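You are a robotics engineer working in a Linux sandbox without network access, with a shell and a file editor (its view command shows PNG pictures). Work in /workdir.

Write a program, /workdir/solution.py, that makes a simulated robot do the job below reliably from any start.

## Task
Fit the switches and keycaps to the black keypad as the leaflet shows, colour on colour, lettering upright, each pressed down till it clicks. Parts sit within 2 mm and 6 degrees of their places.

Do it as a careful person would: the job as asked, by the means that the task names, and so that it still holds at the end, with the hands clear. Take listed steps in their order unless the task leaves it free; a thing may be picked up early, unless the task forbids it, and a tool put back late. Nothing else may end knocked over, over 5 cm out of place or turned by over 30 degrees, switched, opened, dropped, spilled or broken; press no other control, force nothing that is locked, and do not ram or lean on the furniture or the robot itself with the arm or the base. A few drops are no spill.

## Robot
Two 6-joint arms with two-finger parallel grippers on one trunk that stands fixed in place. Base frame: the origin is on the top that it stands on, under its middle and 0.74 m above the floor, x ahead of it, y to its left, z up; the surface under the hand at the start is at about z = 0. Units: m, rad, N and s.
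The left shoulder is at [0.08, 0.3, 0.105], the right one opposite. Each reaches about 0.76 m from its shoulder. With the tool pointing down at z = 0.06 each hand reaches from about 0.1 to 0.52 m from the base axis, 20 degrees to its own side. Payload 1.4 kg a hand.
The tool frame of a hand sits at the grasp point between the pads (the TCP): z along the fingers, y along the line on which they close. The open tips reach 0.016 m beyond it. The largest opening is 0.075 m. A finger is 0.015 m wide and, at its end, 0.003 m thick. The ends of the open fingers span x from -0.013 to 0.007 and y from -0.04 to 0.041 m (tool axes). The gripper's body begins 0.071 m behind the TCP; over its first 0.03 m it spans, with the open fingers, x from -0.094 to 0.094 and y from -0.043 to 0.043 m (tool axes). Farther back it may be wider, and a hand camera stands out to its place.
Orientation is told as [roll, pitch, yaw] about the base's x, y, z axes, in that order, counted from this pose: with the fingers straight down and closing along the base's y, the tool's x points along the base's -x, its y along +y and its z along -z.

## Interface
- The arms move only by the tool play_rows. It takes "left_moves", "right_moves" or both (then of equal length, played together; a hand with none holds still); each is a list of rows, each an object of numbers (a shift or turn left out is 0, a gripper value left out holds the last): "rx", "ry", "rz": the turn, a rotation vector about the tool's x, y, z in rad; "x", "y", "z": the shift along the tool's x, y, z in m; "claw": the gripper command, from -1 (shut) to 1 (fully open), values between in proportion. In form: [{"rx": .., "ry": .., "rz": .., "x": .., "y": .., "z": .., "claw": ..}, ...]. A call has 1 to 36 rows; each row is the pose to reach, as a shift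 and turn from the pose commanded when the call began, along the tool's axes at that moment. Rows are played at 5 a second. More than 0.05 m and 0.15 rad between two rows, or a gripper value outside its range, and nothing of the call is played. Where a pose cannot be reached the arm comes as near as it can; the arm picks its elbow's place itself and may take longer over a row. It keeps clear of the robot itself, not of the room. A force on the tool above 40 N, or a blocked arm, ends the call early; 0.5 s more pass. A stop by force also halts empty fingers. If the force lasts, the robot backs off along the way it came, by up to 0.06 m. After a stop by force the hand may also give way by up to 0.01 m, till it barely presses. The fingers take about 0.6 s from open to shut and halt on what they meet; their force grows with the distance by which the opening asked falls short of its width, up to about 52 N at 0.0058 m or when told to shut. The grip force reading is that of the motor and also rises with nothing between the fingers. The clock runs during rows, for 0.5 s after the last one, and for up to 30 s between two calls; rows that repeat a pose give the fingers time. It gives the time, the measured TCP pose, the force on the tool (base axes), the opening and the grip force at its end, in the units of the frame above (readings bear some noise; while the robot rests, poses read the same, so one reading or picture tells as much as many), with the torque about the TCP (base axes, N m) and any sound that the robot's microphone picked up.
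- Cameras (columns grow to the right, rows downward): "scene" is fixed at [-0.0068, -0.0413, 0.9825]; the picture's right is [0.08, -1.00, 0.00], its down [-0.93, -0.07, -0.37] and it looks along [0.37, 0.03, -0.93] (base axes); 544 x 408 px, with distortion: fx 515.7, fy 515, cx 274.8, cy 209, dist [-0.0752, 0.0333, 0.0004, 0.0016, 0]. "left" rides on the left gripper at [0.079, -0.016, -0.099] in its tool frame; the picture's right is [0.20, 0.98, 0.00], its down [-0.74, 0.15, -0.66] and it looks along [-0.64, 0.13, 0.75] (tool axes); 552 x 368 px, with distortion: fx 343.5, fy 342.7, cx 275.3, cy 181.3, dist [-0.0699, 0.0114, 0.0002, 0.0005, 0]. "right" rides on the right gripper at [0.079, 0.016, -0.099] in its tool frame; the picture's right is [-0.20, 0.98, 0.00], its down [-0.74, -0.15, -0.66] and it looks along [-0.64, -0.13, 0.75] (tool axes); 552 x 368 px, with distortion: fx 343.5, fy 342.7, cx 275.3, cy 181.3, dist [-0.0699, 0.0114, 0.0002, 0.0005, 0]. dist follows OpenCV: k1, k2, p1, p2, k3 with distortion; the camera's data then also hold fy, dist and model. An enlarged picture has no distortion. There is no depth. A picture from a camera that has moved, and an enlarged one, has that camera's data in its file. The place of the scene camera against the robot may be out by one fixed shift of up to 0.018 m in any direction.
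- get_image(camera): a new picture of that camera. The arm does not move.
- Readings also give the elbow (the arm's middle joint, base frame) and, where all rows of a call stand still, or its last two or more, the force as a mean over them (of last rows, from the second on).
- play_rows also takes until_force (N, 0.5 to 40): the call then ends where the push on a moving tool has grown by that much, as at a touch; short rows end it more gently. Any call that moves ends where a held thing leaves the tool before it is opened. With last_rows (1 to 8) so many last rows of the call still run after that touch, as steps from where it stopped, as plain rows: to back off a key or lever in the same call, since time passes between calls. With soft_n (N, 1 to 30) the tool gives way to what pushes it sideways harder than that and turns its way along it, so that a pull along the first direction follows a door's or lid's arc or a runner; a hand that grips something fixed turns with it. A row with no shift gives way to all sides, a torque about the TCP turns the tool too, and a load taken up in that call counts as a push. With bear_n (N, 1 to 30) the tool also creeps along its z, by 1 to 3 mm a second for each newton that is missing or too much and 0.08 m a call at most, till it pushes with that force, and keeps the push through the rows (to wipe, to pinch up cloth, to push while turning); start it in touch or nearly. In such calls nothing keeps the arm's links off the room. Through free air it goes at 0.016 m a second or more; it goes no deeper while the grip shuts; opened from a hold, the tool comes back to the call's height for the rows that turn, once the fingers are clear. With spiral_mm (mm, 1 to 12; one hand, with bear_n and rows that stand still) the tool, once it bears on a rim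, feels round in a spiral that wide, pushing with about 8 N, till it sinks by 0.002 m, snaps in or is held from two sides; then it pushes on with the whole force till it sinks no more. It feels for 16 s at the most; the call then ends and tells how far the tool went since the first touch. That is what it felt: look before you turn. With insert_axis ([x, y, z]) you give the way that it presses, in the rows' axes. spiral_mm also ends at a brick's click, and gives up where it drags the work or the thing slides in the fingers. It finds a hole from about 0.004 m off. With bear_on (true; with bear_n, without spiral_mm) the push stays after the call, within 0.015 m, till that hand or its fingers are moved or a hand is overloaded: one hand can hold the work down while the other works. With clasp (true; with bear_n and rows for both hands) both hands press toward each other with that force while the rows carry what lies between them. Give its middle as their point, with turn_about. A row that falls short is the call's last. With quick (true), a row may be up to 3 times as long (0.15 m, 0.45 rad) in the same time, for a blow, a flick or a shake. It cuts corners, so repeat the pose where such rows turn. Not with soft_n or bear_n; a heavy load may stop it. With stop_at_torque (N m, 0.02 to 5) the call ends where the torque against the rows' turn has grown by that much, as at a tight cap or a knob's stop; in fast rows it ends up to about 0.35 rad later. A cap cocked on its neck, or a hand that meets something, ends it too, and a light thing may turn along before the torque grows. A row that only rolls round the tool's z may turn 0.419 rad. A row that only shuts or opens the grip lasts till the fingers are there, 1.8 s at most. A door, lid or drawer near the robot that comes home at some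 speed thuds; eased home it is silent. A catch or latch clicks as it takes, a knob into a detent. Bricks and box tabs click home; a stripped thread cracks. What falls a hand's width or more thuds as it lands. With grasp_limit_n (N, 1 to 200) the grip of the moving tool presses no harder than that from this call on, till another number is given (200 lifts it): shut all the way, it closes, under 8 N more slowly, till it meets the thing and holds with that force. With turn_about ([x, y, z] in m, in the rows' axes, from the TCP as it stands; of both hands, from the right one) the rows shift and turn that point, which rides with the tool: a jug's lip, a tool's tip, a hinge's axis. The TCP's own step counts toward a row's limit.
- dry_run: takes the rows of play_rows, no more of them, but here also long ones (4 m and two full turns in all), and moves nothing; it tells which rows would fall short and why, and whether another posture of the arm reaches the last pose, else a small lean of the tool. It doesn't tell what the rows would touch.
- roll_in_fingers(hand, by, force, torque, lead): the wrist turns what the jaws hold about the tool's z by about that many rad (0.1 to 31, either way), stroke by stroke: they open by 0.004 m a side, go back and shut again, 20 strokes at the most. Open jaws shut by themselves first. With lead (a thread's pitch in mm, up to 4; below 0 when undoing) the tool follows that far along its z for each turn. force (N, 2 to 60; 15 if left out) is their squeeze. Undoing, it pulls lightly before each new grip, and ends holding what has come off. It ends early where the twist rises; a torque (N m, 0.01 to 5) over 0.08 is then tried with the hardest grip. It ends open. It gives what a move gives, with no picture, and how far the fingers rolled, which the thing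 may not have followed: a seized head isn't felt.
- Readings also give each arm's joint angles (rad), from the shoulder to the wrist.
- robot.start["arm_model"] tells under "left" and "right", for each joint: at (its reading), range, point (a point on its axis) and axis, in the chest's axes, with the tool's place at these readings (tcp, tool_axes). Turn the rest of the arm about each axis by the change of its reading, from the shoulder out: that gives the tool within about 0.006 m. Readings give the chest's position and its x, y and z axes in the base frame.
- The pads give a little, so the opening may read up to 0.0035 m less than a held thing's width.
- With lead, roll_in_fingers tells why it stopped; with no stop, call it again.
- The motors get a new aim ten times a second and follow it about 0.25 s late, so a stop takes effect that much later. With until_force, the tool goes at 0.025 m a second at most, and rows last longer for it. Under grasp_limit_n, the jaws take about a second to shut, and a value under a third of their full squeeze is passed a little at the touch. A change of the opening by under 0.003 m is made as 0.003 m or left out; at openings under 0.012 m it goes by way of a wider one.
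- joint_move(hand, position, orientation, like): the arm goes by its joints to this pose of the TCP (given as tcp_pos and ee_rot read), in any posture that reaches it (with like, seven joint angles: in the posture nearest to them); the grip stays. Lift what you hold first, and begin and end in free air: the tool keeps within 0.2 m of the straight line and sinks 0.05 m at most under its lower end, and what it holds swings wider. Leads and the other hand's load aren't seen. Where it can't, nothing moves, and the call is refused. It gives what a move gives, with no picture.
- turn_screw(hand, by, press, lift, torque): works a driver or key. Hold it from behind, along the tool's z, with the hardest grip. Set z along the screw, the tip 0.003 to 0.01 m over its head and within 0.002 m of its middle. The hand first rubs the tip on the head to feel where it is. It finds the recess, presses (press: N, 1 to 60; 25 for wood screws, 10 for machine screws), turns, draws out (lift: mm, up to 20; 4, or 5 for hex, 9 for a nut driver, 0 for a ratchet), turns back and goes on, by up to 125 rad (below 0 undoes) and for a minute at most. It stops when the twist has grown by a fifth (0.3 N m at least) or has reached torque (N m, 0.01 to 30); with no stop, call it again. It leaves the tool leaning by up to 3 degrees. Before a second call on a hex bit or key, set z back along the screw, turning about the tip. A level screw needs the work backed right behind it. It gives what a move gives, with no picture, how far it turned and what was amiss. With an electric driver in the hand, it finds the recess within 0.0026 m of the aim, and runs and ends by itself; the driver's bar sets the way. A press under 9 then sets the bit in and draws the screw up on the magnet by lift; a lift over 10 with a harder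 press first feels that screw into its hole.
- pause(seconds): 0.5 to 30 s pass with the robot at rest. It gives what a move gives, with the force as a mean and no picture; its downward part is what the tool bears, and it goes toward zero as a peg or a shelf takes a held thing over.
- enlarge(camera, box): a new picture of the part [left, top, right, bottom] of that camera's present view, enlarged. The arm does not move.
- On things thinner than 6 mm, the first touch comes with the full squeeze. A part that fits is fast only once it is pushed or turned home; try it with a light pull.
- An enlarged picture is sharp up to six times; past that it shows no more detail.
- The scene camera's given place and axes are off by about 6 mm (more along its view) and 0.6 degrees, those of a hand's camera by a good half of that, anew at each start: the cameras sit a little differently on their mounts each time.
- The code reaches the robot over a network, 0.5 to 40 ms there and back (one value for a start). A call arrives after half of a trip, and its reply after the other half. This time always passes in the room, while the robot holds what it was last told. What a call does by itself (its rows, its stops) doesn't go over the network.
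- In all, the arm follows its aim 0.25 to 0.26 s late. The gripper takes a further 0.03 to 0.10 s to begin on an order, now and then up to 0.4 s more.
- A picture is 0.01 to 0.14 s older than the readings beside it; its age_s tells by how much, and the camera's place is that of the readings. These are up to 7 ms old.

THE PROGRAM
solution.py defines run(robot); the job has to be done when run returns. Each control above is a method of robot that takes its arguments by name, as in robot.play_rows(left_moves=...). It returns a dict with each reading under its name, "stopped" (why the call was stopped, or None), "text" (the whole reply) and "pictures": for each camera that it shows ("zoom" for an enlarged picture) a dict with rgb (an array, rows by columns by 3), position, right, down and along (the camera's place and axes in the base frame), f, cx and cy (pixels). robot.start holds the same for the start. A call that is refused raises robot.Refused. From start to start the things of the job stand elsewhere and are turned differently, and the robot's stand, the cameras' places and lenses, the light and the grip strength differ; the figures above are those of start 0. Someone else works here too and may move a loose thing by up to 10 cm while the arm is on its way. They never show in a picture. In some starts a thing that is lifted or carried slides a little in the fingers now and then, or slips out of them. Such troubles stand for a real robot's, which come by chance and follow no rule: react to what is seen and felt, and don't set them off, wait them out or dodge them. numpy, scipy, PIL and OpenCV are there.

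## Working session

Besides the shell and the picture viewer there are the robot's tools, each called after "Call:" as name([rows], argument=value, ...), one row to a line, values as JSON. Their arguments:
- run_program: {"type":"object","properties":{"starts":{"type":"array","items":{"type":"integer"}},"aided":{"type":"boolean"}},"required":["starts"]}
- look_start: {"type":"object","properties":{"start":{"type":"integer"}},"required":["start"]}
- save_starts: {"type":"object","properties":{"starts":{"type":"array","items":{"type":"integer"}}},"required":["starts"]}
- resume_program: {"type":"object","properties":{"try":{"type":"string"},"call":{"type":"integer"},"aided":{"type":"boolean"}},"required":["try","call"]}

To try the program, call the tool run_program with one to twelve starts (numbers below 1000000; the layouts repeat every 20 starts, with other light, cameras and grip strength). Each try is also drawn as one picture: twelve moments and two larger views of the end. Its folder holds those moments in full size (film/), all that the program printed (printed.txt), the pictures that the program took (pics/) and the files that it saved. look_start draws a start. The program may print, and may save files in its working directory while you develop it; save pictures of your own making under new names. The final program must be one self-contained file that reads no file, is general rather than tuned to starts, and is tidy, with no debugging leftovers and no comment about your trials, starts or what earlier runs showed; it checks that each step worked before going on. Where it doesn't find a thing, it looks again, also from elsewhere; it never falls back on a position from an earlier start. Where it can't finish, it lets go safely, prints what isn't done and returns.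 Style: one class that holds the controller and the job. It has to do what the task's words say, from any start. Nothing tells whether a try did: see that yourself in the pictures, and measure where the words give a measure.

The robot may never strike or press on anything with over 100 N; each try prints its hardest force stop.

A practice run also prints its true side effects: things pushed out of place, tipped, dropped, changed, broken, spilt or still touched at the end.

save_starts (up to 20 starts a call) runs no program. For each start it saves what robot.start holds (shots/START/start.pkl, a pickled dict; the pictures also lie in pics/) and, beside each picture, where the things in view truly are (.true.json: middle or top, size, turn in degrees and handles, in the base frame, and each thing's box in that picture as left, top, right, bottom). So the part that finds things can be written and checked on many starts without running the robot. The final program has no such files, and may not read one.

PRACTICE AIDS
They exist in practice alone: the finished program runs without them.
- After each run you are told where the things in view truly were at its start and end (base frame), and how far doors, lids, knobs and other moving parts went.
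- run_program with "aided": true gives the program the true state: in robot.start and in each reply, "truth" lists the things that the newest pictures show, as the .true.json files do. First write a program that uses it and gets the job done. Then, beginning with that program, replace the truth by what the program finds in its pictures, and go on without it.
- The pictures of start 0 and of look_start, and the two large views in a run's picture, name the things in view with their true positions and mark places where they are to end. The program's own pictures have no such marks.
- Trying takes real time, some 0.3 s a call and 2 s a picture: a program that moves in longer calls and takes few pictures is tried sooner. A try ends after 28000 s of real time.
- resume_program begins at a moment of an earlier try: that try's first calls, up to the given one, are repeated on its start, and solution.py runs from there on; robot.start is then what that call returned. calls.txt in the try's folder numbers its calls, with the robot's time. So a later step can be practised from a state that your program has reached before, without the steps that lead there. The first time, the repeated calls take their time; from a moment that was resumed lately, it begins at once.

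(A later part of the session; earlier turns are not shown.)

Call:
run_program(starts=[1,3,4,5,6,8], aided=true)

```text
start 1: the program ran to its end; ended at 2094 s after 890 calls; force stops 0; side effects: none; picture: runs/024_start1/film.png
truly, at the start (base frame, m): red key switch middle [0.352, 0.054, 0.013], turned -60.0 degrees; red keycap middle [0.412, -0.203, 0.012], turned 70.0 degrees; yellow key switch middle [0.397, 0.227, 0.013], turned 156.0 degrees; yellow keycap middle [0.318, -0.277, 0.012], turned -40.0 degrees; green key switch middle [0.298, 0.132, 0.013], turned -105.0 degrees; green keycap middle [0.402, -0.07, 0.012], turned -67.0 degrees; blue key switch middle [0.426, 0.144, 0.013], turned -22.0 degrees; blue keycap middle [0.34, 0.018, 0.012], turned -93.0 degrees; orange key switch middle [0.373, -0.213, 0.013], turned 69.0 degrees; keypad case middle [0.295, -0.08, 0.022], turned -90.0 degrees; grey job board middle [0.305, -0.08, 0.008], turned -90.0 degrees; keypad leaflet middle [0.58, -0.08, 0.133], turned -90.0 degrees
truly, at the end (base frame, m): red key switch middle [0.295, -0.028, 0.029], turned -90.0 degrees; red keycap middle [0.412, -0.203, 0.012], turned 70.0 degrees; yellow key switch middle [0.295, -0.048, 0.029], turned 90.0 degrees; yellow keycap middle [0.318, -0.277, 0.012], turned -40.0 degrees; green key switch middle [0.295, -0.068, 0.03], turned 89.0 degrees; green keycap middle [0.402, -0.07, 0.012], turned -67.0 degrees; blue key switch middle [0.426, 0.144, 0.013], turned -22.0 degrees; blue keycap middle [0.34, 0.018, 0.012], turned -92.0 degrees; orange key switch middle [0.373, -0.213, 0.013], turned 69.0 degrees; orange keycap middle [0.312, -0.394, 0.012], turned -40.0 degrees;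 keypad case middle [0.295, -0.08, 0.022], turned -90.0 degrees; grey job board middle [0.305, -0.08, 0.008], turned -90.0 degrees; keypad leaflet middle [0.58, -0.08, 0.133], turned -90.0 degrees
~~~~~~~~^^^^^^^^^^^^
  File "solution.py", line 1183, in wrapped
    n = len(LOG); r = plain(self, *a, **k); print(now(self), name, after(self, r, len(LOG) - n, *a)); return r
                      ~~~~~^^^^^^^^^^^^^^^
  File "solution.py", line 1043, in line_up
    self.align(arm, above, 0.4 * MM)
    ~~~~~~~~~~^^^^^^^^^^^^^^^^^^^^^^
  File "solution.py", line 1183, in wrapped
    n = len(LOG); r = plain(self, *a, **k); print(now(self), name, after(self, r, len(LOG) - n, *a)); return r
                      ~~~~~^^^^^^^^^^^^^^^
  File "solution.py", line 596, in align
    self.follow(arm, np.vstack([np.linspace([joints], back, 3)[1:, 0], back, np.linspace(back, aim, 5)]))
    ~~~~~~~~~~~^^^^^^^^^^^^^^^^^^^^^^^^^^^^^^^^^^^^^^^^^^^^^^^^^^^^^^^^^^^^^^^^^^^^^^^^^^^^^^^^^^^^^^^^^^
  File "solution.py", line 562, in follow
    self.play(arm, [commands[0] + path[0] - path[1]] + commands + 4 * commands[-1:] + [rest])
    ~~~~~~~~~^^^^^^^^^^^^^^^^^^^^^^^^^^^^^^^^^^^^^^^^^^^^^^^^^^^^^^^^^^^^^^^^^^^^^^^^^^^^^^^^
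  File "solution.py", line 551, in play
    raise RuntimeError(f'the {arm.side} arm was stopped: {reply["stopped"]}')
RuntimeError: the right arm was stopped: stopped in row 6 (right hand): the held thing left the tool; the commanded pose is now the measured one

During handling of the above exception, another exception occurred:

Traceback (most recent call last):
  File "solution.py", line 1214, in run
    try: job.run()
         ~~~~~~~^^
  File "solution.py", line 1133, in run
    self.fit_part(part)
    ~~~~~~~~~~~~~^^^^^^
  File "solution.py", line 1117, in fit_part
    self.recover()
    ~~~~~~~~~~~~^^
  File "solution.py", line 1095, in recover
    self.glide(arm, raised(hand, HOVER))
    ~~~~~~~~~~^^^^^^^^^^^^^^^^^^^^^^^^^^
  File "solution.py", line 577, in glide
    self.follow(arm, path)
    ~~~~~~~~~~~^^^^^^^^^^^
  File "solution.py", line 562, in follow
    self.play(arm, [commands[0] + path[0] - path[1]] + commands + 4 * commands[-1:] + [rest])
    ~~~~~~~~~^^^^^^^^^^^^^^^^^^^^^^^^^^^^^^^^^^^^^^^^^^^^^^^^^^^^^^^^^^^^^^^^^^^^^^^^^^^^^^^^
  File "solution.py", line 551, in play
    raise RuntimeError(f'the {arm.side} arm was stopped: {reply["stopped"]}')
RuntimeError: the right arm was stopped: stopped in row 4 (right hand): the held thing left the tool; the commanded pose is now the measured one
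real 1734 cpu 173 2094s #890 not done ['green switch', 'blue switch', 'orange switch', 'red cap', 'yellow cap', 'green cap', 'blue cap', 'orange cap']

start 3: the program ran to its end; ended at 98 s after 39 calls; force stops 0; side effects: none; picture: runs/024_start3/film.png
truly, at the start (base frame, m): red key switch middle [0.354, -0.167, 0.013], turned -43.0 degrees; red keycap middle [0.385, -0.334, 0.012], turned 41.0 degrees; yellow key switch middle [0.303, 0.167, 0.013], turned -30.0 degrees; yellow keycap middle [0.363, -0.069, 0.012], turned 12.0 degrees; green key switch middle [0.39, -0.235, 0.013], turned -152.0 degrees; green keycap middle [0.399, -0.091, 0.012], turned -144.0 degrees; blue key switch middle [0.297, -0.243, 0.013], turned 92.0 degrees; blue keycap middle [0.414, -0.29, 0.012], turned -67.0 degrees; orange key switch middle [0.31, -0.017, 0.013], turned -39.0 degrees; orange keycap middle [0.422, -0.359, 0.012], turned -11.0 degrees; keypad case middle [0.295, -0.13, 0.022], turned -90.0 degrees; grey job board middle [0.305, -0.13, 0.008], turned -90.0 degrees; keypad leaflet middle [0.58, -0.13, 0.133], turned -90.0 degrees
truly, at the end (base frame, m): red key switch middle [0.354, -0.167, 0.013], turned -43.0 degrees; red keycap middle [0.385, -0.334, 0.012], turned 41.0 degrees; yellow key switch middle [0.303, 0.167, 0.013], turned -30.0 degrees; yellow keycap middle [0.363, -0.069, 0.012], turned 12.0 degrees; green key switch middle [0.39, -0.235, 0.013], turned -152.0 degrees; green keycap middle [0.399, -0.091, 0.012], turned -144.0 degrees; blue key switch middle [0.297, -0.243, 0.013], turned 92.0 degrees; blue keycap middle [0.414, -0.29, 0.012], turned -67.0 degrees; orange key switch middle [0.31, -0.017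, 0.013], turned -39.0 degrees; orange keycap middle [0.422, -0.359, 0.012], turned -11.0 degrees; keypad case middle [0.295, -0.13, 0.022], turned -90.0 degrees; grey job board middle [0.305, -0.13, 0.008], turned -90.0 degrees; keypad leaflet middle [0.58, -0.13, 0.133], turned -90.0 degrees
Traceback (most recent call last):
  File "solution.py", line 1214, in run
    try: job.run()
         ~~~~~~~^^
  File "solution.py", line 1131, in run
    self.prepare()
    ~~~~~~~~~~~~^^
  File "solution.py", line 1127, in prepare
    self.calibrate_arm(arm)
    ~~~~~~~~~~~~~~~~~~^^^^^
  File "solution.py", line 771, in calibrate_arm
    self.travel(arm, joints)
    ~~~~~~~~~~~^^^^^^^^^^^^^
  File "solution.py", line 637, in travel
    self.move_over(arm, goal)
    ~~~~~~~~~~~~~~^^^^^^^^^^^
  File "solution.py", line 651, in move_over
    raise RuntimeError(f'the {arm.side} arm finds no free way')
RuntimeError: the left arm finds no free way
real 56 cpu 9   98s #39  not done ['red switch', 'yellow switch', 'green switch', 'blue switch', 'orange switch', 'red cap', 'yellow cap', 'green cap', 'blue cap', 'orange cap']

start 4: the program ran to its end; ended at 90 s after 35 calls; force stops 0; side effects: none; picture: runs/024_start4/film.png
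truly, at the start (base frame, m): red key switch middle [0.388, -0.001, 0.013], turned 130.0 degrees; red keycap middle [0.364, -0.338, 0.012], turned 92.0 degrees; yellow key switch middle [0.329, 0.158, 0.013], turned -126.0 degrees; yellow keycap middle [0.426, -0.139, 0.012], turned 48.0 degrees; green key switch middle [0.385, -0.131, 0.013], turned -101.0 degrees; green keycap middle [0.314, -0.386, 0.012], turned -42.0 degrees; blue key switch middle [0.366, 0.039, 0.013], turned 15.0 degrees; blue keycap middle [0.383, -0.401, 0.012], turned 142.0 degrees; orange key switch middle [0.357, -0.086, 0.013], turned -3.0 degrees; orange keycap middle [0.374, -0.513, 0.012], turned 90.0 degrees; keypad case middle [0.295, -0.18, 0.022], turned -90.0 degrees; grey job board middle [0.305, -0.18, 0.008], turned -90.0 degrees; keypad leaflet middle [0.58, -0.17, 0.133], turned -89.0 degrees
truly, at the end (base frame, m): red key switch middle [0.388, -0.001, 0.013], turned 130.0 degrees; red keycap middle [0.364, -0.338, 0.012], turned 92.0 degrees; yellow keycap middle [0.426, -0.139, 0.012], turned 48.0 degrees; green key switch middle [0.385, -0.131, 0.013], turned -101.0 degrees; green keycap middle [0.314, -0.386, 0.012], turned -42.0 degrees; blue key switch middle [0.366, 0.039, 0.013], turned 15.0 degrees; blue keycap middle [0.383, -0.401, 0.012], turned 142.0 degrees; orange key switch middle [0.357, -0.086, 0.013], turned -3.0 degrees; orange keycap middle [0.374, -0.513, 0.012], turned 90.0 degrees; keypad case middle [0.295, -0.18, 0.022], turned -90.0 degrees; grey job board middle [0.305, -0.18, 0.008], turned -90.0 degrees; keypad leaflet middle [0.58, -0.17, 0.133], turned -89.0 degrees
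Traceback (most recent call last):
  File "solution.py", line 1214, in run
    try: job.run()
         ~~~~~~~^^
  File "solution.py", line 1131, in run
    self.prepare()
    ~~~~~~~~~~~~^^
  File "solution.py", line 1127, in prepare
    self.calibrate_arm(arm)
    ~~~~~~~~~~~~~~~~~~^^^^^
  File "solution.py", line 771, in calibrate_arm
    self.travel(arm, joints)
    ~~~~~~~~~~~^^^^^^^^^^^^^
  File "solution.py", line 637, in travel
    self.move_over(arm, goal)
    ~~~~~~~~~~~~~~^^^^^^^^^^^
  File "solution.py", line 651, in move_over
    raise RuntimeError(f'the {arm.side} arm finds no free way')
RuntimeError: the left arm finds no free way
real 51 cpu 9   90s #35  not done ['red switch', 'yellow switch', 'green switch', 'blue switch', 'orange switch', 'red cap', 'yellow cap', 'green cap', 'blue cap', 'orange cap']

start 5: the program ran to its end; ended at 1939 s after 1189 calls; force stops 0; side effects: none; picture: runs/024_start5/film.png
truly, at the start (base frame, m): red key switch middle [0.36, -0.028, 0.013], turned -166.0 degrees; red keycap middle [0.43, -0.096, 0.012], turned -49.0 degrees; yellow key switch middle [0.358, 0.111, 0.014], turned -2.0 degrees; yellow keycap middle [0.443, -0.306, 0.012], turned -73.0 degrees; green key switch middle [0.349, 0.028, 0.013], turned 168.0 degrees; green keycap middle [0.409, -0.143, 0.012], turned 113.0 degrees; blue key switch middle [0.44, 0.064, 0.013], turned 108.0 degrees; blue keycap middle [0.371, -0.318, 0.012], turned 131.0 degrees; orange key switch middle [0.319, -0.021, 0.013], turned -172.0 degrees; orange keycap middle [0.333, -0.467, 0.012], turned 36.0 degrees; keypad case middle [0.345, -0.13, 0.022], turned -90.0 degrees; grey job board middle [0.355, -0.13, 0.008], turned -90.0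 degrees; keypad leaflet middle [0.63, -0.127, 0.133], turned -89.0 degrees
truly, at the end (base frame, m): red key switch middle [0.345, -0.078, 0.029], turned 90.0 degrees; red keycap middle [0.43, -0.096, 0.012], turned -49.0 degrees; yellow key switch middle [0.256, 0.007, 0.016], turned -28.0 degrees; yellow keycap middle [0.443, -0.306, 0.012], turned -73.0 degrees; green key switch middle [0.349, 0.028, 0.013], turned 168.0 degrees; green keycap middle [0.409, -0.143, 0.012], turned 113.0 degrees; blue key switch middle [0.44, 0.064, 0.013], turned 108.0 degrees; blue keycap middle [0.371, -0.318, 0.012], turned 131.0 degrees; orange key switch middle [0.319, -0.022, 0.013], turned -172.0 degrees; orange keycap middle [0.333, -0.467, 0.012], turned 36.0 degrees; keypad case middle [0.345, -0.13, 0.022], turned -90.0 degrees; grey job board middle [0.355, -0.13, 0.008], turned -90.0 degrees; keypad leaflet middle [0.63, -0.127, 0.133], turned -89.0 degrees
Traceback (most recent call last):
  File "solution.py", line 1214, in run
    try: job.run()
         ~~~~~~~^^
  File "solution.py", line 1135, in run
    self.move_over(arm, arm.park)
    ~~~~~~~~~~~~~~^^^^^^^^^^^^^^^
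  File "solution.py", line 651, in move_over
    raise RuntimeError(f'the {arm.side} arm finds no free way')
RuntimeError: the right arm finds no free way
real 1502 cpu 329 1939s #1189 not done ['yellow switch', 'green switch', 'blue switch', 'orange switch', 'red cap', 'yellow cap', 'green cap', 'blue cap', 'orange cap']

start 6: the program ran to its end; ended at 147 s after 62 calls; force stops 0; side effects: none; picture: runs/024_start6/film.png
truly, at the start (base frame, m): red key switch middle [0.28, 0.168, 0.013], turned -15.0 degrees; red keycap middle [0.316, -0.129, 0.012], turned -131.0 degrees; yellow key switch middle [0.4, 0.245, 0.013], turned 89.0 degrees; yellow keycap middle [0.328, -0.237, 0.012], turned 107.0 degrees; green key switch middle [0.384, -0.139, 0.013], turned -91.0 degrees; green keycap middle [0.418, -0.114, 0.012], turned -145.0 degrees; blue key switch middle [0.395, 0.117, 0.013], turned 110.0 degrees; blue keycap middle [0.285, -0.166, 0.012], turned 16.0 degrees; orange key switch middle [0.412, 0.0, 0.013], turned 46.0 degrees; orange keycap middle [0.394, -0.306, 0.012], turned 149.0 degrees; keypad case middle [0.295, -0.03, 0.022], turned -90.0 degrees; grey job board middle [0.305, -0.03, 0.008], turned -90.0 degrees; keypad leaflet middle [0.58, -0.03, 0.133], turned -90.0 degrees
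truly, at the end (base frame, m): red key switch middle [0.28, 0.168, 0.013], turned -15.0 degrees; red keycap middle [0.316, -0.129, 0.012], turned -131.0 degrees; yellow key switch middle [0.4, 0.245, 0.013], turned 89.0 degrees; yellow keycap middle [0.328, -0.237, 0.012], turned 107.0 degrees; green key switch middle [0.384, -0.139, 0.013], turned -91.0 degrees; green keycap middle [0.418, -0.114, 0.012], turned -145.0 degrees; blue key switch middle [0.395, 0.117, 0.013], turned 110.0 degrees; blue keycap middle [0.285, -0.166, 0.012], turned 16.0 degrees; orange key switch middle [0.412, 0.0, 0.013], turned 46.0 degrees; orange keycap middle [0.394, -0.306, 0.012], turned 149.0 degrees; keypad case middle [0.295, -0.03, 0.022], turned -90.0 degrees; grey job board middle [0.305, -0.03, 0.008], turned -90.0 degrees
Traceback (most recent call last):
  File "solution.py", line 1214, in run
    try: job.run()
         ~~~~~~~^^
  File "solution.py", line 1131, in run
    self.prepare()
    ~~~~~~~~~~~~^^
  File "solution.py", line 1128, in prepare
    self.survey()
    ~~~~~~~~~~~^^
  File "solution.py", line 858, in survey
    if self.look_at(arm, point, 0.3, yaw):
       ~~~~~~~~~~~~^^^^^^^^^^^^^^^^^^^^^^
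  File "solution.py", line 697, in look_at
    self.travel(arm, joints[norm(offset(hands, turned(Z, yaw) @ DOWN)[:, 3:], axis=1).argmin()])
    ~~~~~~~~~~~^^^^^^^^^^^^^^^^^^^^^^^^^^^^^^^^^^^^^^^^^^^^^^^^^^^^^^^^^^^^^^^^^^^^^^^^^^^^^^^^^
  File "solution.py", line 637, in travel
    self.move_over(arm, goal)
    ~~~~~~~~~~~~~~^^^^^^^^^^^
  File "solution.py", line 651, in move_over
    raise RuntimeError(f'the {arm.side} arm finds no free way')
RuntimeError: the left arm finds no free way
real 87 cpu 15  147s #62  not done ['red switch', 'yellow switch', 'green switch', 'blue switch', 'orange switch', 'red cap', 'yellow cap', 'green cap', 'blue cap', 'orange cap']

start 8: the program ran to its end; ended at 3384 s after 1715 calls; force stops 0; side effects: pad orange cap is still touched; picture: runs/024_start8/film.png
truly, at the start (base frame, m): red key switch middle [0.437, -0.111, 0.013], turned -169.0 degrees; red keycap middle [0.467, -0.354, 0.012], turned 172.0 degrees; yellow key switch middle [0.422, 0.153, 0.013], turned -34.0 degrees; yellow keycap middle [0.397, -0.242, 0.012], turned -10.0 degrees; green key switch middle [0.464, -0.18, 0.013], turned 36.0 degrees; green keycap middle [0.421, -0.31, 0.012], turned 80.0 degrees; blue key switch middle [0.441, 0.044, 0.013], turned -143.0 degrees; blue keycap middle [0.469, -0.22, 0.012], turned 161.0 degrees; orange key switch middle [0.442, 0.011, 0.013], turned -63.0 degrees; orange keycap middle [0.343, -0.407, 0.012], turned 143.0 degrees; keypad case middle [0.345, -0.13, 0.022], turned -90.0 degrees; grey job board middle [0.355, -0.13, 0.008], turned -90.0 degrees; keypad leaflet middle [0.629, -0.116, 0.133], turned -90.0 degrees
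truly, at the end (base frame, m): red key switch middle [0.275, -0.112, 0.029], turned -28.0 degrees; red keycap middle [0.275, -0.112, 0.039], turned 151.0 degrees; yellow key switch middle [0.257, -0.102, 0.028], turned -28.0 degrees; yellow keycap middle [0.253, -0.12, 0.035], turned -60.0 degrees; green key switch middle [0.24, -0.093, 0.028], turned 152.0 degrees; green keycap middle [0.345, -0.119, 0.012], turned -90.0 degrees; blue key switch middle [0.222, -0.083, 0.027], turned -28.0 degrees; blue keycap middle [0.345, -0.138, 0.012], turned -90.0 degrees; orange key switch middle [0.205, -0.074, 0.027], turned -28.0 degrees; orange keycap middle [0.241, -0.347, 0.143], turned -178.0 degrees; grey job board middle [0.355, -0.129, 0.008], turned -90.0 degrees; keypad case middle [0.23, -0.087, 0.02], turned 152.0 degrees
real 2866 cpu 254 3384s #1715 not done ['yellow cap', 'green cap', 'blue cap', 'orange cap']
```

```bash
cd /workdir; for s in 1 5 8; do echo "== $s"; grep -nE '^(red|yellow|green|blue|orange) |stopped|heard|is_home' runs/024_start$s/trace.txt | cut -c1-150 | awk '{k=$0; sub(/^[0-9]+:/,"",k); if(k!=p) print; p=k}' | head -60; done
```

```text
== 1
53:red switch: it could not be lined up with its socket
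99:  #283 play_rows None ['heard: snap']
103: 613s #288 is_home red switch True [-0.1 -0.5  0.7  0.1  0.1  0.1] height -0.16 tol 2.5
138:yellow switch: it could not be lined up with its socket
168:  #422 play_rows None ['heard: snap']
172: 965s #427 is_home yellow switch True [-0.1 -0.6  0.9 -0.1  0.5  0.4] height -0.13 tol 2.5
209:green switch: it could not be lined up with its socket
372:  #888 play_rows stopped in row 6 (right hand): the held thing left the tool; the commanded pose is now the measured one ['stopped in row 6 (right
373:green switch: the right arm was stopped: stopped in row 6 (right hand): the held thing left the tool; the commanded pose is now the measured one
374:  #890 play_rows stopped in row 4 (right hand): the held thing left the tool; the commanded pose is now the measured one ['stopped in row 4 (right
401:    raise RuntimeError(f'the {arm.side} arm was stopped: {reply["stopped"]}')
402:RuntimeError: the right arm was stopped: stopped in row 6 (right hand): the held thing left the tool; the commanded pose is now the measured one
426:    raise RuntimeError(f'the {arm.side} arm was stopped: {reply["stopped"]}')
427:RuntimeError: the right arm was stopped: stopped in row 4 (right hand): the held thing left the tool; the commanded pose is now the measured one
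== 5
70:red switch: it could not be lined up with its socket
71:  #228 play_rows stopped in row 11 (right hand): the held thing left the tool; the commanded pose is now the measured one ['stopped in row 11 (righ
72:red switch: the right arm was stopped: stopped in row 11 (right hand): the held thing left the tool; the commanded pose is now the measured one
124:red switch: it could not be lined up with its socket
199:  #475 play_rows None ['heard: snap']
203:1049s #480 is_home red switch True [-0.1 -0.5  0.8  0.  -0.1 -0.1] height -0.11 tol 2.5
249:yellow switch: the right arm finds no free way
263:green switch: the right arm finds no free way
311:blue switch: the right arm finds no free way
359:orange switch: the right arm finds no free way
407:red cap: the right arm finds no free way
455:yellow cap: the right arm finds no free way
503:green cap: the right arm finds no free way
551:blue cap: the right arm finds no free way
599:orange cap: the right arm finds no free way
== 8
69:red switch: it could not be lined up with its socket
103:  #282 play_rows None ['heard: snap']
107: 601s #287 is_home red switch True [-0.  -0.4  0.6  0.2  0.   0.1] height -0.14 tol 2.5
138:  #349 play_rows None ['heard: snap']
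142: 768s #354 is_home yellow switch True [-0.  -0.3  0.4 -0.1  0.2 -0.1] height -0.11 tol 2.5
157:green switch: it has shifted in the fingers
195:green switch: it could not be lined up with its socket
204:  #511 play_rows None ['heard: snap']
208:1165s #516 is_home green switch True [-0.  -0.3  0.4 -0.1  0.  -0.1] height -0.14 tol 2.5
243:blue switch: it could not be lined up with its socket
258:  #632 play_rows None ['heard: snap']
262:1479s #637 is_home blue switch True [-0.1 -0.5  0.7 -0.1  0.1  0.1] height -0.11 tol 2.5
297:orange switch: it could not be lined up with its socket
350:  #795 play_rows None ['heard: snap']
354:1822s #800 is_home orange switch True [-0.1 -0.5  0.8 -0.1 -0.   0.3] height -0.04 tol 2.5
381:red cap: it could not be lined up with its socket
390:  #893 play_rows None ['heard: snap']
394:2068s #898 is_home red cap True [-0.1 -0.6  1.  -0.2  0.3 -0.1] height 0.11 tol 2.5
411:  #930 play_rows None ['heard: snap']
415:2153s #935 is_home yellow cap False [ 0.4  1.4  3.3  2.6  0.1 -0.5] height -0.76 tol 2.5
416:yellow cap: it is not home after the push
423:yellow cap: the keypad is not seen where it should be
438:  #997 play_rows None ['heard: pop']
453:yellow cap: it is no longer where it was
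454:yellow cap: it was not found
457:yellow cap: the right arm finds no free way
478:green cap: the keypad is not seen where it should be
537:blue cap: the keypad is not seen where it should be
584:orange cap: the keypad is not seen where it should be
```

View /workdir/runs/024_start8/film.png

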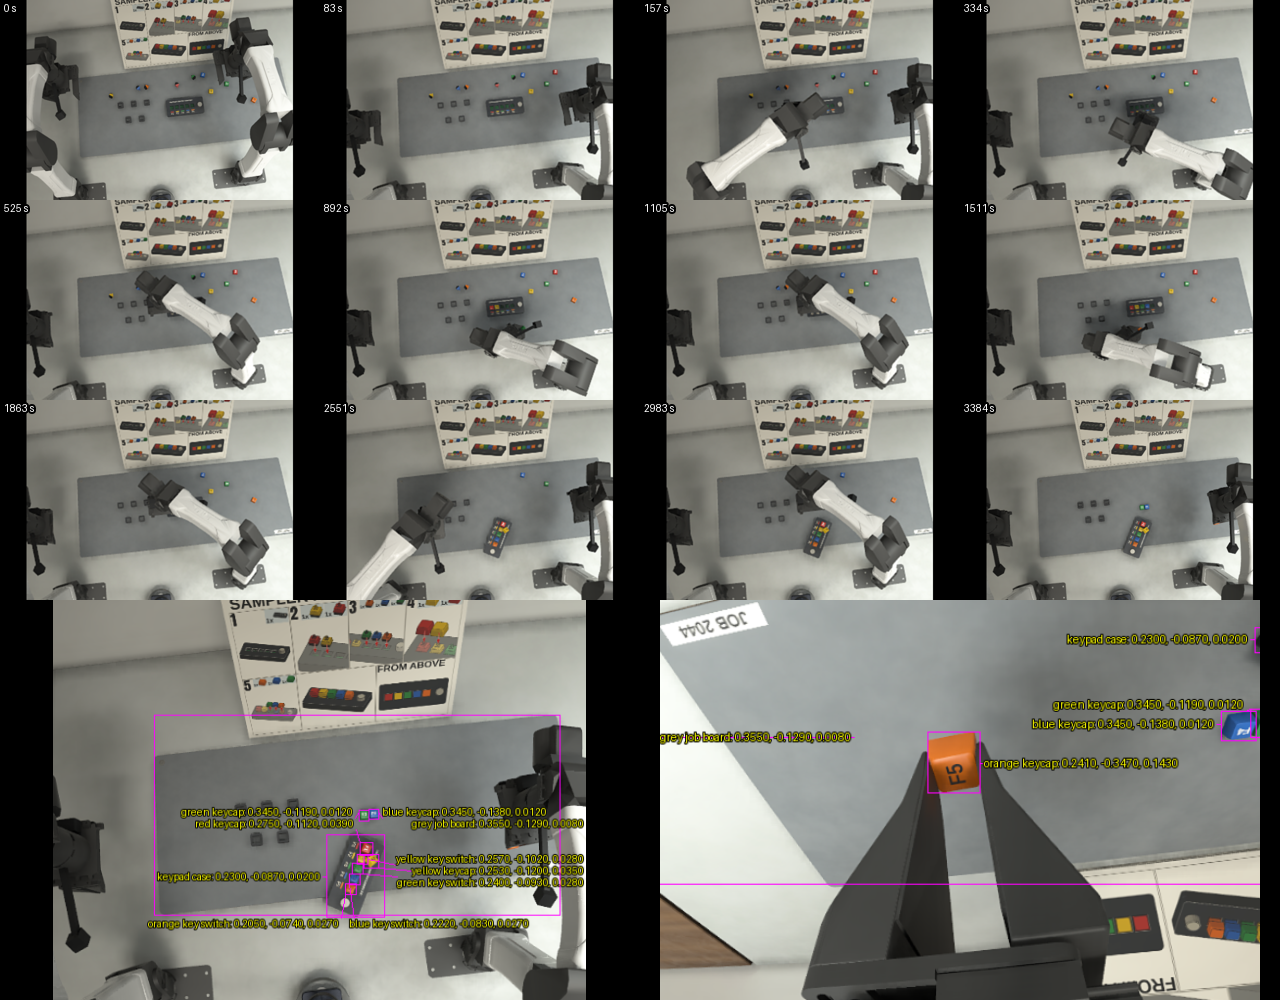

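```bash
cd /workdir && sed -n 22,104p runs/024_start1/trace.txt | cut -c1-150; echo ....; sed -n 173,260p runs/024_start1/trace.txt | cut -c1-150
```

```text
 260s #126 align 1 tries, left [ 0.7  0.4  0.4 -0.1 -0.1 -0.1]
 264s #129 measure_held at [ 1.8 -0.1  1.7] lean -0 side 3.1 open 12.9 score 0.69 fits 18 TRUE [0.246, -0.18, 0.041] yaw -60.0 tilt 30
 270s #131 measure_held at [ 1.8 -0.1  1.8] lean -0 side 3.1 open 12.9 score 0.73 fits 1 TRUE [0.244, -0.177, 0.038] yaw -60.0 tilt 29
 277s #133 align 1 tries, left [-0.1  0.7  0.3  0.1  0.2  0.1]
 286s #138 note red switch [ 251.9 -185.1   13.    31.   119.4] gap 1.9  score 0.83 TRUE [0.244, -0.18, 0.016] yaw -60.0 tilt 30
 286s #138 choose_grip right at [0.  0.  2.3] lean -0 side 0.0 hand tilt -31 yaw 120
 290s #141 note red switch [ 251.5 -185.3   13.    30.9  119.3] gap 1.6  score 0.85 TRUE [0.244, -0.18, 0.016] yaw -60.0 tilt 30
 290s #141 choose_grip right at [ 0.  -0.   2.3] lean -0 side -0.0 hand tilt -31 yaw 121
 294s #142 align 0 tries, left [ 0.4  0.3 -0.7  0.1 -0.   0.1]
 298s #145 measure_held at [0.1 0.1 2.9] lean 1 side -0.2 open 12.6 score 0.74 fits 1 TRUE [0.244, -0.182, 0.04] yaw -60.0 tilt 29
 302s #147 measure_held at [0.3 0.1 2.7] lean 1 side -0.2 open 12.6 score 0.78 fits 1 TRUE [0.293, -0.031, 0.053] yaw -90.0 tilt 1
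 302s #148 measure_keypad [ 0.4  0.7 -0.1 -0.1 -0.1  0.2] score 0.97
 316s #152 align 3 tries, left [-0.3 -0.2  0.3 -0.2 -0.5  0.6]
 316s #153 measure_held at [0.1 0.1 2.8] lean 1 side 0.4 open 12.6 score 0.74 fits 1 TRUE [0.294, -0.026, 0.037] yaw -90.0 tilt 1
 316s #154 measure_keypad [ 0.8 -0.4  0.3  0.  -0.  -0.1] score 0.98
 333s #159 align 5 tries, left [ 0.1 -0.3  0.5 -0.1  0.3 -0.2]
 333s #160 measure_held at [0.3 0.1 2.6] lean 1 side 0.1 open 12.6 score 0.75 fits 1 TRUE [0.295, -0.027, 0.037] yaw -89.0 tilt 1
 333s #161 measure_keypad [ 0.8 -0.1  0.5 -0.  -0.1  0. ] score 0.98
 344s #164 align 3 tries, left [-0.2  0.2 -0.2 -0.4  0.  -0.3]
 344s #165 measure_held at [0.2 0.1 2.8] lean 1 side 0.2 open 12.6 score 0.75 fits 1 TRUE [0.295, -0.027, 0.038] yaw -89.0 tilt 1
 344s #166 measure_keypad [ 0.8 -0.5  0.3 -0.  -0.1 -0. ] score 0.98
 351s #168 align 2 tries, left [ 0.2 -0.   0.9 -0.3  0.1 -0.2]
 351s #169 measure_held at [0.3 0.1 2.6] lean 1 side 0.2 open 12.6 score 0.73 fits 1 TRUE [0.294, -0.027, 0.037] yaw -89.0 tilt 1
 351s #170 measure_keypad [ 0.7 -0.6  0.2 -0.  -0.  -0. ] score 0.98
 358s #172 align 2 tries, left [-0.1  0.1 -0.4 -0.5  0.7  0.2]
 358s #173 measure_held at [0.2 0.1 2.7] lean 1 side 0.3 open 12.6 score 0.74 fits 1 TRUE [0.295, -0.027, 0.038] yaw -90.0 tilt 1
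 358s #174 measure_keypad [ 0.8 -0.5  0.2  0.  -0.  -0. ] score 0.99
 362s #175 align 1 tries, left [-0.1  0.2 -0.  -0.6  0.5 -0.1]
 362s #176 measure_held at [0.2 0.1 2.7] lean 1 side 0.1 open 12.6 score 0.73 fits 1 TRUE [0.295, -0.027, 0.038] yaw -89.0 tilt 1
 362s #177 measure_keypad [ 0.9 -0.7  0.4 -0.  -0.  -0.1] score 0.97
 369s #179 align 2 tries, left [ 0.1 -0.2  0.4 -0.7  0.4  0.4]
red switch: it could not be lined up with its socket
 377s #185 measure_held at [0.2 0.1 2.8] lean 1 side 0.0 open 12.6 score 0.72 fits 1 TRUE [0.296, -0.028, 0.052] yaw -90.0 tilt 1
 377s #186 measure_keypad [ 0.3 -0.5  0.4 -0.  -0.  -0.2] score 0.97
 390s #190 align 3 tries, left [-0.2 -0.3  0.1  0.   0.3  0.5]
 390s #191 measure_held at [0.3 0.1 2.6] lean 1 side 0.3 open 12.6 score 0.76 fits 1 TRUE [0.295, -0.028, 0.038] yaw -90.0 tilt 1
 390s #192 measure_keypad [ 0.4 -0.3  0.3  0.1  0.  -0. ] score 0.98
 394s #193 align 1 tries, left [ 0.   0.2  0.6 -0.1  0.2 -0.2]
 394s #194 measure_held at [0.3 0.1 2.7] lean 1 side 0.2 open 12.6 score 0.73 fits 1 TRUE [0.294, -0.027, 0.037] yaw -89.0 tilt 1
 394s #195 measure_keypad [ 0.7 -0.4  0.3  0.1 -0.  -0.1] score 0.98
 405s #198 align 3 tries, left [ 0.2 -0.1  0.1 -0.6  0.4  0.2]
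 405s #199 measure_held at [0.4 0.1 2.5] lean 2 side 0.3 open 12.6 score 0.74 fits 1 TRUE [0.294, -0.027, 0.038] yaw -90.0 tilt 1
 405s #200 measure_keypad [ 1.1 -0.7  0.2 -0.  -0.  -0.1] score 0.99
 412s #202 align 2 tries, left [-0.1  0.1  0.4 -0.6  0.6  0.2]
 412s #203 measure_held at [0.3 0.1 2.7] lean 1 side 0.3 open 12.6 score 0.75 fits 1 TRUE [0.294, -0.027, 0.037] yaw -90.0 tilt 1
 412s #204 measure_keypad [ 1.4 -1.4  0.3 -0.  -0.  -0.2] score 0.98
 423s #207 align 3 tries, left [-0.2 -0.   0.4 -0.1  0.8 -0.3]
 423s #208 measure_held at [0.3 0.1 2.7] lean 1 side 0.3 open 12.6 score 0.75 fits 1 TRUE [0.296, -0.028, 0.038] yaw -90.0 tilt 1
 423s #209 measure_keypad [ 0.8 -0.7  0.2  0.  -0.  -0.1] score 0.98
 443s #215 align 6 tries, left [-0.1  0.2  0.8 -0.2  0.7 -0.6]
 443s #216 measure_held at [0.3 0.1 2.7] lean 1 side 0.4 open 12.6 score 0.75 fits 1 TRUE [0.295, -0.028, 0.037] yaw -89.0 tilt 1
 443s #217 measure_keypad [ 0.7 -0.4  0.1  0.  -0.1 -0. ] score 0.98
 478s #227 align 10 tries, left [-0.3 -0.1 -0.9 -0.6  1.2  0.2]
red switch: it could not be lined up with its socket
 486s #233 measure_held at [0.2 0.1 2.8] lean 1 side 0.1 open 12.6 score 0.73 fits 1 TRUE [0.294, -0.029, 0.053] yaw -90.0 tilt 1
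 486s #234 measure_keypad [ 0.   0.3  0.1 -0.  -0.1 -0.1] score 0.99
 496s #237 align 2 tries, left [-0.4 -0.1 -0.6  0.2  0.  -0.7]
 496s #238 measure_held at [0.2 0.1 2.9] lean 1 side 0.5 open 12.6 score 0.76 fits 1 TRUE [0.294, -0.026, 0.038] yaw -89.0 tilt 1
 496s #239 measure_keypad [ 1.  -0.5  0.1 -0.  -0.  -0.1] score 0.97
 516s #245 align 6 tries, left [-0.1 -0.3  0.5  0.1  0.8 -0.5]
 516s #246 measure_held at [0.2 0.1 2.7] lean 1 side 0.3 open 12.6 score 0.74 fits 1 TRUE [0.295, -0.027, 0.037] yaw -89.0 tilt 1
 516s #247 measure_keypad [ 1.4 -1.   0.2 -0.  -0.  -0.1] score 0.97
 544s #255 align 8 tries, left [-0.3  0.   0.5 -0.   1.2 -0.5]
 544s #256 measure_held at [0.3 0.1 2.7] lean 1 side 0.2 open 12.6 score 0.74 fits 1 TRUE [0.295, -0.028, 0.037] yaw -89.0 tilt 1
 544s #257 measure_keypad [ 0.6 -0.5  0.1  0.  -0.  -0.1] score 0.98
 578s #267 align 10 tries, left [ 0.1 -0.  -0.9 -0.5  1.1 -0.3]
 578s #268 measure_held at [0.2 0.1 2.9] lean 1 side 0.2 open 12.6 score 0.72 fits 1 TRUE [0.294, -0.027, 0.039] yaw -90.0 tilt 2
 578s #269 measure_keypad [ 0.8 -0.6  0.2 -0.  -0.1  0. ] score 0.98
 581s #270 align 1 tries, left [-0.2  0.2  0.  -0.4  1.1 -0.2]
 581s #271 measure_held at [0.2 0.1 2.7] lean 1 side 0.3 open 12.6 score 0.72 fits 1 TRUE [0.295, -0.027, 0.038] yaw -90.0 tilt 2
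 581s #272 measure_keypad [ 1.  -0.7  0.2  0.  -0.  -0.1] score 0.98
 599s #277 align 5 tries, left [-0.3 -0.2  0.8  0.4  0.7  0. ]
 599s #278 measure_held at [0.3 0.1 2.7] lean 1 side 0.3 open 12.6 score 0.74 fits 1 TRUE [0.295, -0.027, 0.037] yaw -90.0 tilt 1
 599s #279 measure_keypad [ 1.  -0.9  0.1  0.  -0.  -0.1] score 0.98
 599s #279 line_up calls 47
   before [-0.1  0.4  1.7  0.2 -0.1  0. ]
   push [-1.3  1.4  0.9  0.2  0.2  0. ] [0.7, 0.1, 6.3] open 12.6
  #283 play_rows None ['heard: snap']
   push [-2.   2.1 -0.3  0.4  0.2  0. ] [0.4, 1.6, 14.6] open 12.6
 613s #287 note red switch [303.8 -30.7  25.6   0.1 -90.2] gap 0.0  score 0.76 TRUE [0.295, -0.028, 0.029] yaw -90.0 tilt 0
 613s #288 measure_keypad [-0.1  0.7 -0.5  0.  -0.  -0. ] score 0.99
 613s #288 is_home red switch True [-0.1 -0.5  0.7  0.1  0.1  0.1] height -0.16 tol 2.5
 613s #288 choose_grip left at [-0.3  0.   0.1] lean 60 side -0.0 hand tilt 42 yaw -25
....
 965s #427 choose_grip left at [0.3 0.  0.1] lean -75 side 0.0 hand tilt -27 yaw -105
 980s #431 note green switch [ 307.8  134.4   13.1  102.7 -105.4] gap 0.9  score 0.86 TRUE [0.298, 0.132, 0.013] yaw -105.0 tilt 102
 980s #431 choose_grip left at [0.3 0.  2.1] lean -75 side -0.0 hand tilt -28 yaw -105
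 987s #433 align 1 tries, left [-1.1  0.4  0.7 -0.1  0.1 -0.3]
 991s #436 measure_held at [0.9 0.  1.7] lean -75 side 0.1 open 14.4 score 0.87 fits 1 TRUE [0.296, 0.132, 0.038] yaw -104.0 tilt 102
 998s #438 measure_held at [ 1.4 -0.   0.9] lean -75 side -0.0 open 14.4 score 0.80 fits 1 TRUE [0.234, 0.011, 0.039] yaw 60.0 tilt 29
1004s #440 align 1 tries, left [ 0.7  1.8 -0.   0.2 -0.1  0.2]
1013s #445 note green switch [ 240.8    0.5   13.3   24.5 -120.2] gap -1.9  score 0.58 TRUE [0.234, 0.007, 0.016] yaw 60.0 tilt 30
1013s #445 choose_grip right at [0.  0.  2.3] lean -0 side -0.0 hand tilt 24 yaw 57
1029s #449 note green switch [ 244.     6.4   13.    30.5 -120.5] gap 0.5  score 0.74 TRUE [0.234, 0.007, 0.016] yaw 60.0 tilt 30
1029s #449 choose_grip right at [0.  0.  2.3] lean -0 side -0.0 hand tilt 30 yaw 60
1032s #452 note green switch [ 244.1    6.5   13.    30.4 -120.1] gap 0.5  score 0.77 TRUE [0.234, 0.007, 0.016] yaw 60.0 tilt 30
1032s #452 choose_grip right at [-0.  -0.   2.3] lean -0 side 0.0 hand tilt 30 yaw 59
1040s #454 align 1 tries, left [ 0.5  0.3 -0.2 -0.1  0.4 -0. ]
1044s #457 measure_held at [-0.6  0.1  2.2] lean -0 side 0.8 open 12.6 score 0.75 fits 1 TRUE [0.233, 0.01, 0.043] yaw 60.0 tilt 31
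1048s #459 measure_held at [-0.4  0.2  2. ] lean 0 side -0.2 open 12.6 score 0.75 fits 1 TRUE [0.295, -0.071, 0.054] yaw 90.0 tilt 0
1048s #460 measure_keypad [-0.7  1.2 -0.4  0.3  0.1 -0. ] score 0.98
1079s #469 align 8 tries, left [-0.1 -0.4  0.1 -0.2  0.2 -0.6]
1079s #470 measure_held at [-0.6  0.1  2.2] lean 0 side 0.8 open 12.6 score 0.70 fits 2 TRUE [0.293, -0.066, 0.037] yaw 91.0 tilt 2
1079s #471 measure_keypad [ 0.4 -0.3  0.1  0.2 -0.1  0. ] score 0.98
1113s #481 align 10 tries, left [ 0.1 -0.1  0.8 -0.8  0.5 -0.1]
1113s #482 measure_held at [-0.5  0.1  2.1] lean 0 side 0.9 open 12.6 score 0.69 fits 18 TRUE [0.294, -0.067, 0.037] yaw 91.0 tilt 2
1113s #483 measure_keypad [ 1.  -0.9  0.5  0.2 -0.1 -0. ] score 0.98
1122s #485 align 2 tries, left [ 0.  -0.1  0.7  0.2  0.3  0.2]
1122s #486 measure_held at [-0.5  0.1  2.1] lean 0 side 0.8 open 12.6 score 0.71 fits 1 TRUE [0.295, -0.068, 0.037] yaw 90.0 tilt 1
1122s #487 measure_keypad [ 0.3 -0.4  0.3  0.2 -0.1 -0.2] score 0.98
1156s #497 align 10 tries, left [-0.2  0.1  0.5  0.2  0.2 -0.6]
1156s #498 measure_held at [-0.5  0.1  2.1] lean 0 side 0.8 open 12.6 score 0.70 fits 1 TRUE [0.295, -0.067, 0.037] yaw 91.0 tilt 1
1156s #499 measure_keypad [ 0.8 -1.1  0.3  0.2 -0.1 -0.1] score 0.98
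1170s #503 align 4 tries, left [-0.   0.2 -0.3  0.5  0.7 -0.2]
1170s #504 measure_held at [-0.5  0.1  2.1] lean 0 side 0.8 open 12.6 score 0.70 fits 1 TRUE [0.295, -0.068, 0.038] yaw 90.0 tilt 1
1170s #505 measure_keypad [ 0.3 -0.4  0.5  0.2 -0.1  0. ] score 0.98
1180s #508 align 3 tries, left [-0.2 -0.3  0.5  0.3  0.7  0.3]
1180s #509 measure_held at [-0.5  0.1  2.2] lean 0 side 0.8 open 12.6 score 0.70 fits 1 TRUE [0.295, -0.067, 0.038] yaw 90.0 tilt 1
1180s #510 measure_keypad [ 0.4 -0.4  0.3  0.1 -0.1  0.1] score 0.98
1187s #512 align 2 tries, left [-0.2 -0.2  0.7  0.3  0.6  0.1]
green switch: it could not be lined up with its socket
1195s #518 measure_held at [-0.6  0.   2.3] lean 0 side 0.8 open 12.6 score 0.78 fits 1 TRUE [0.295, -0.067, 0.054] yaw 90.0 tilt 1
1195s #519 measure_keypad [-0.1  0.4 -0.1  0.2 -0.2  0. ] score 0.99
1206s #522 align 2 tries, left [-0.1 -0.1  0.3  0.5 -0.1 -0.1]
1206s #523 measure_held at [-0.4  0.1  2. ] lean 0 side 0.1 open 12.6 score 0.68 fits 18 TRUE [0.295, -0.067, 0.038] yaw 91.0 tilt 0
1206s #524 measure_keypad [-0.1  0.1  0.   0.3  0.  -0.1] score 0.98
1218s #527 align 3 tries, left [ 0.1  0.1  0.2  0.7 -0.2  0.3]
1218s #528 measure_held at [-0.6  0.   2.3] lean 0 side 0.8 open 12.6 score 0.71 fits 1 TRUE [0.294, -0.067, 0.037] yaw 90.0 tilt 0
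1218s #529 measure_keypad [ 0.5 -0.6  0.2  0.2 -0.1  0. ] score 0.98
1239s #535 align 6 tries, left [ 0.3 -0.1  0.1  0.8  0.4 -1.3]
1239s #536 measure_held at [-0.5  0.1  2.1] lean 0 side 0.9 open 12.6 score 0.70 fits 18 TRUE [0.294, -0.068, 0.038] yaw 92.0 tilt 0
1239s #537 measure_keypad [ 0.6 -0.7  0.2  0.2 -0.1  0. ] score 0.98
1245s #538 align 1 tries, left [ 0.2 -0.3  0.4  0.6  0.5 -0.3]
1245s #539 measure_held at [-0.4  0.1  2. ] lean 0 side 0.8 open 12.6 score 0.70 fits 1 TRUE [0.294, -0.067, 0.037] yaw 91.0 tilt 0
1245s #540 measure_keypad [ 0.5 -0.5  0.5  0.2 -0.1 -0.2] score 0.98
1249s #541 align 1 tries, left [ 0.3 -0.3  0.8  0.3  0.4 -0.2]
1249s #542 measure_held at [-0.5  0.1  2.2] lean 0 side 0.9 open 12.6 score 0.69 fits 18 TRUE [0.294, -0.066, 0.037] yaw 90.0 tilt 1
1249s #543 measure_keypad [ 0.9 -1.   0.4  0.2 -0.1 -0.1] score 0.97
1272s #549 align 6 tries, left [ 0.2  0.2 -0.5  0.5  1.2 -0.8]
1272s #550 measure_held at [-0.5  0.1  2.1] lean 0 side 0.8 open 12.6 score 0.71 fits 1 TRUE [0.295, -0.068, 0.038] yaw 91.0 tilt 1
1272s #551 measure_keypad [ 0.9 -0.9  0.5  0.2 -0.1 -0. ] score 0.98
1300s #559 align 8 tries, left [ 0.1  0.   0.3  0.3  1.6 -0.1]
green switch: it could not be lined up with its socket
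1308s #565 measure_held at [-0.5  0.1  2.1] lean 0 side 0.8 open 12.6 score 0.72 fits 5 TRUE [0.293, -0.069, 0.054] yaw 91.0 tilt 1
1308s #566 measure_keypad [ 0.2  0.2  0.   0.2 -0.1 -0.1] score 0.99
1312s #567 align 0 tries, left [-0.1  0.1  0.4  0.2  0.  -0.2]
1312s #568 measure_held at [-0.5  0.   2.3] lean 0 side 0.9 open 12.6 score 0.71 fits 1 TRUE [0.295, -0.067, 0.037] yaw 90.0 tilt 0
1312s #569 measure_keypad [-0.1  0.5  0.   0.2 -0.   0.1] score 0.98
1319s #571 align 2 tries, left [ 0.  -0.2  0.8  0.3  0.1  0.5]
1319s #572 measure_held at [-0.7 -0.   2.4] lean -0 side 1.0 open 12.6 score 0.71 fits 1 TRUE [0.295, -0.067, 0.037] yaw 90.0 tilt 1
1319s #573 measure_keypad [-0.3 -0.1  0.5  0.1 -0.1 -0.1] score 0.97
1350s #582 align 9 tries, left [-0.2 -0.1  0.2  0.2  0.3  0.2]
1350s #583 measure_held at [-0.5  0.1  2.3] lean 0 side 0.8 open 12.6 score 0.70 fits 1 TRUE [0.295, -0.068, 0.038] yaw 90.0 tilt 1
1350s #584 measure_keypad [ 0.2  0.3  0.1  0.1 -0.1  0.1] score 0.98
1374s #591 align 7 tries, left [-0.1  0.1  0.3 -0.1  0.2  0.4]
1374s #592 measure_held at [-0.5  0.1  2.2] lean 0 side 0.8 open 12.6 score 0.70 fits 1 TRUE [0.295, -0.068, 0.038] yaw 90.0 tilt 1
1374s #593 measure_keypad [-0.2  0.3  0.1  0.2 -0.1 -0. ] score 0.98
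1404s #602 align 9 tries, left [ 0.  -0.3  0.4 -0.6  0.1  0.3]
1404s #603 measure_held at [-0.5  0.1  2.3] lean 0 side 0.9 open 12.6 score 0.70 fits 1 TRUE [0.295, -0.067, 0.037] yaw 90.0 tilt 2
1404s #604 measure_keypad [-0.   0.3  0.2  0.1 -0.1  0.2] score 0.98
1408s #605 align 1 tries, left [-0.4  0.1  0.8 -0.5  0.2 -0.3]
1408s #606 measure_held at [-0.4  0.1  2.1] lean 0 side 0.8 open 12.6 score 0.70 fits 3 TRUE [0.295, -0.067, 0.037] yaw 91.0 tilt 1
1408s #607 measure_keypad [-0.2 -0.   0.5  0.2 -0.1 -0. ] score 0.98
1426s #612 align 5 tries, left [-0.2  0.   0.9 -1.1  0.3  0.6]
green switch: it could not be lined up with its socket
1434s #618 measure_held at [-0.4  0.1  2. ] lean 0 side 0.9 open 12.6 score 0.70 fits 3 TRUE [0.293, -0.068, 0.052] yaw 91.0 tilt 1
1434s #619 measure_keypad [ 0.3  0.4 -0.1  0.3 -0.  -0.2] score 0.99
1447s #623 align 3 tries, left [ 0.1  0.2  0.5  0.3  0.3 -0. ]
1447s #624 measure_held at [-0.5  0.1  2.2] lean 0 side 1.0 open 12.6 score 0.69 fits 18 TRUE [0.295, -0.067, 0.037] yaw 90.0 tilt 0
1447s #625 measure_keypad [ 0.2 -0.4  0.4  0.1 -0.1 -0.1] score 0.98
1460s #628 align 3 tries, left [-0.1 -0.3 -0.5  0.4  0.6 -0.1]
1460s #629 measure_held at [-0.6  0.   2.3] lean 0 side 0.9 open 12.6 score 0.70 fits 3 TRUE [0.295, -0.067, 0.038] yaw 90.0 tilt 1
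```

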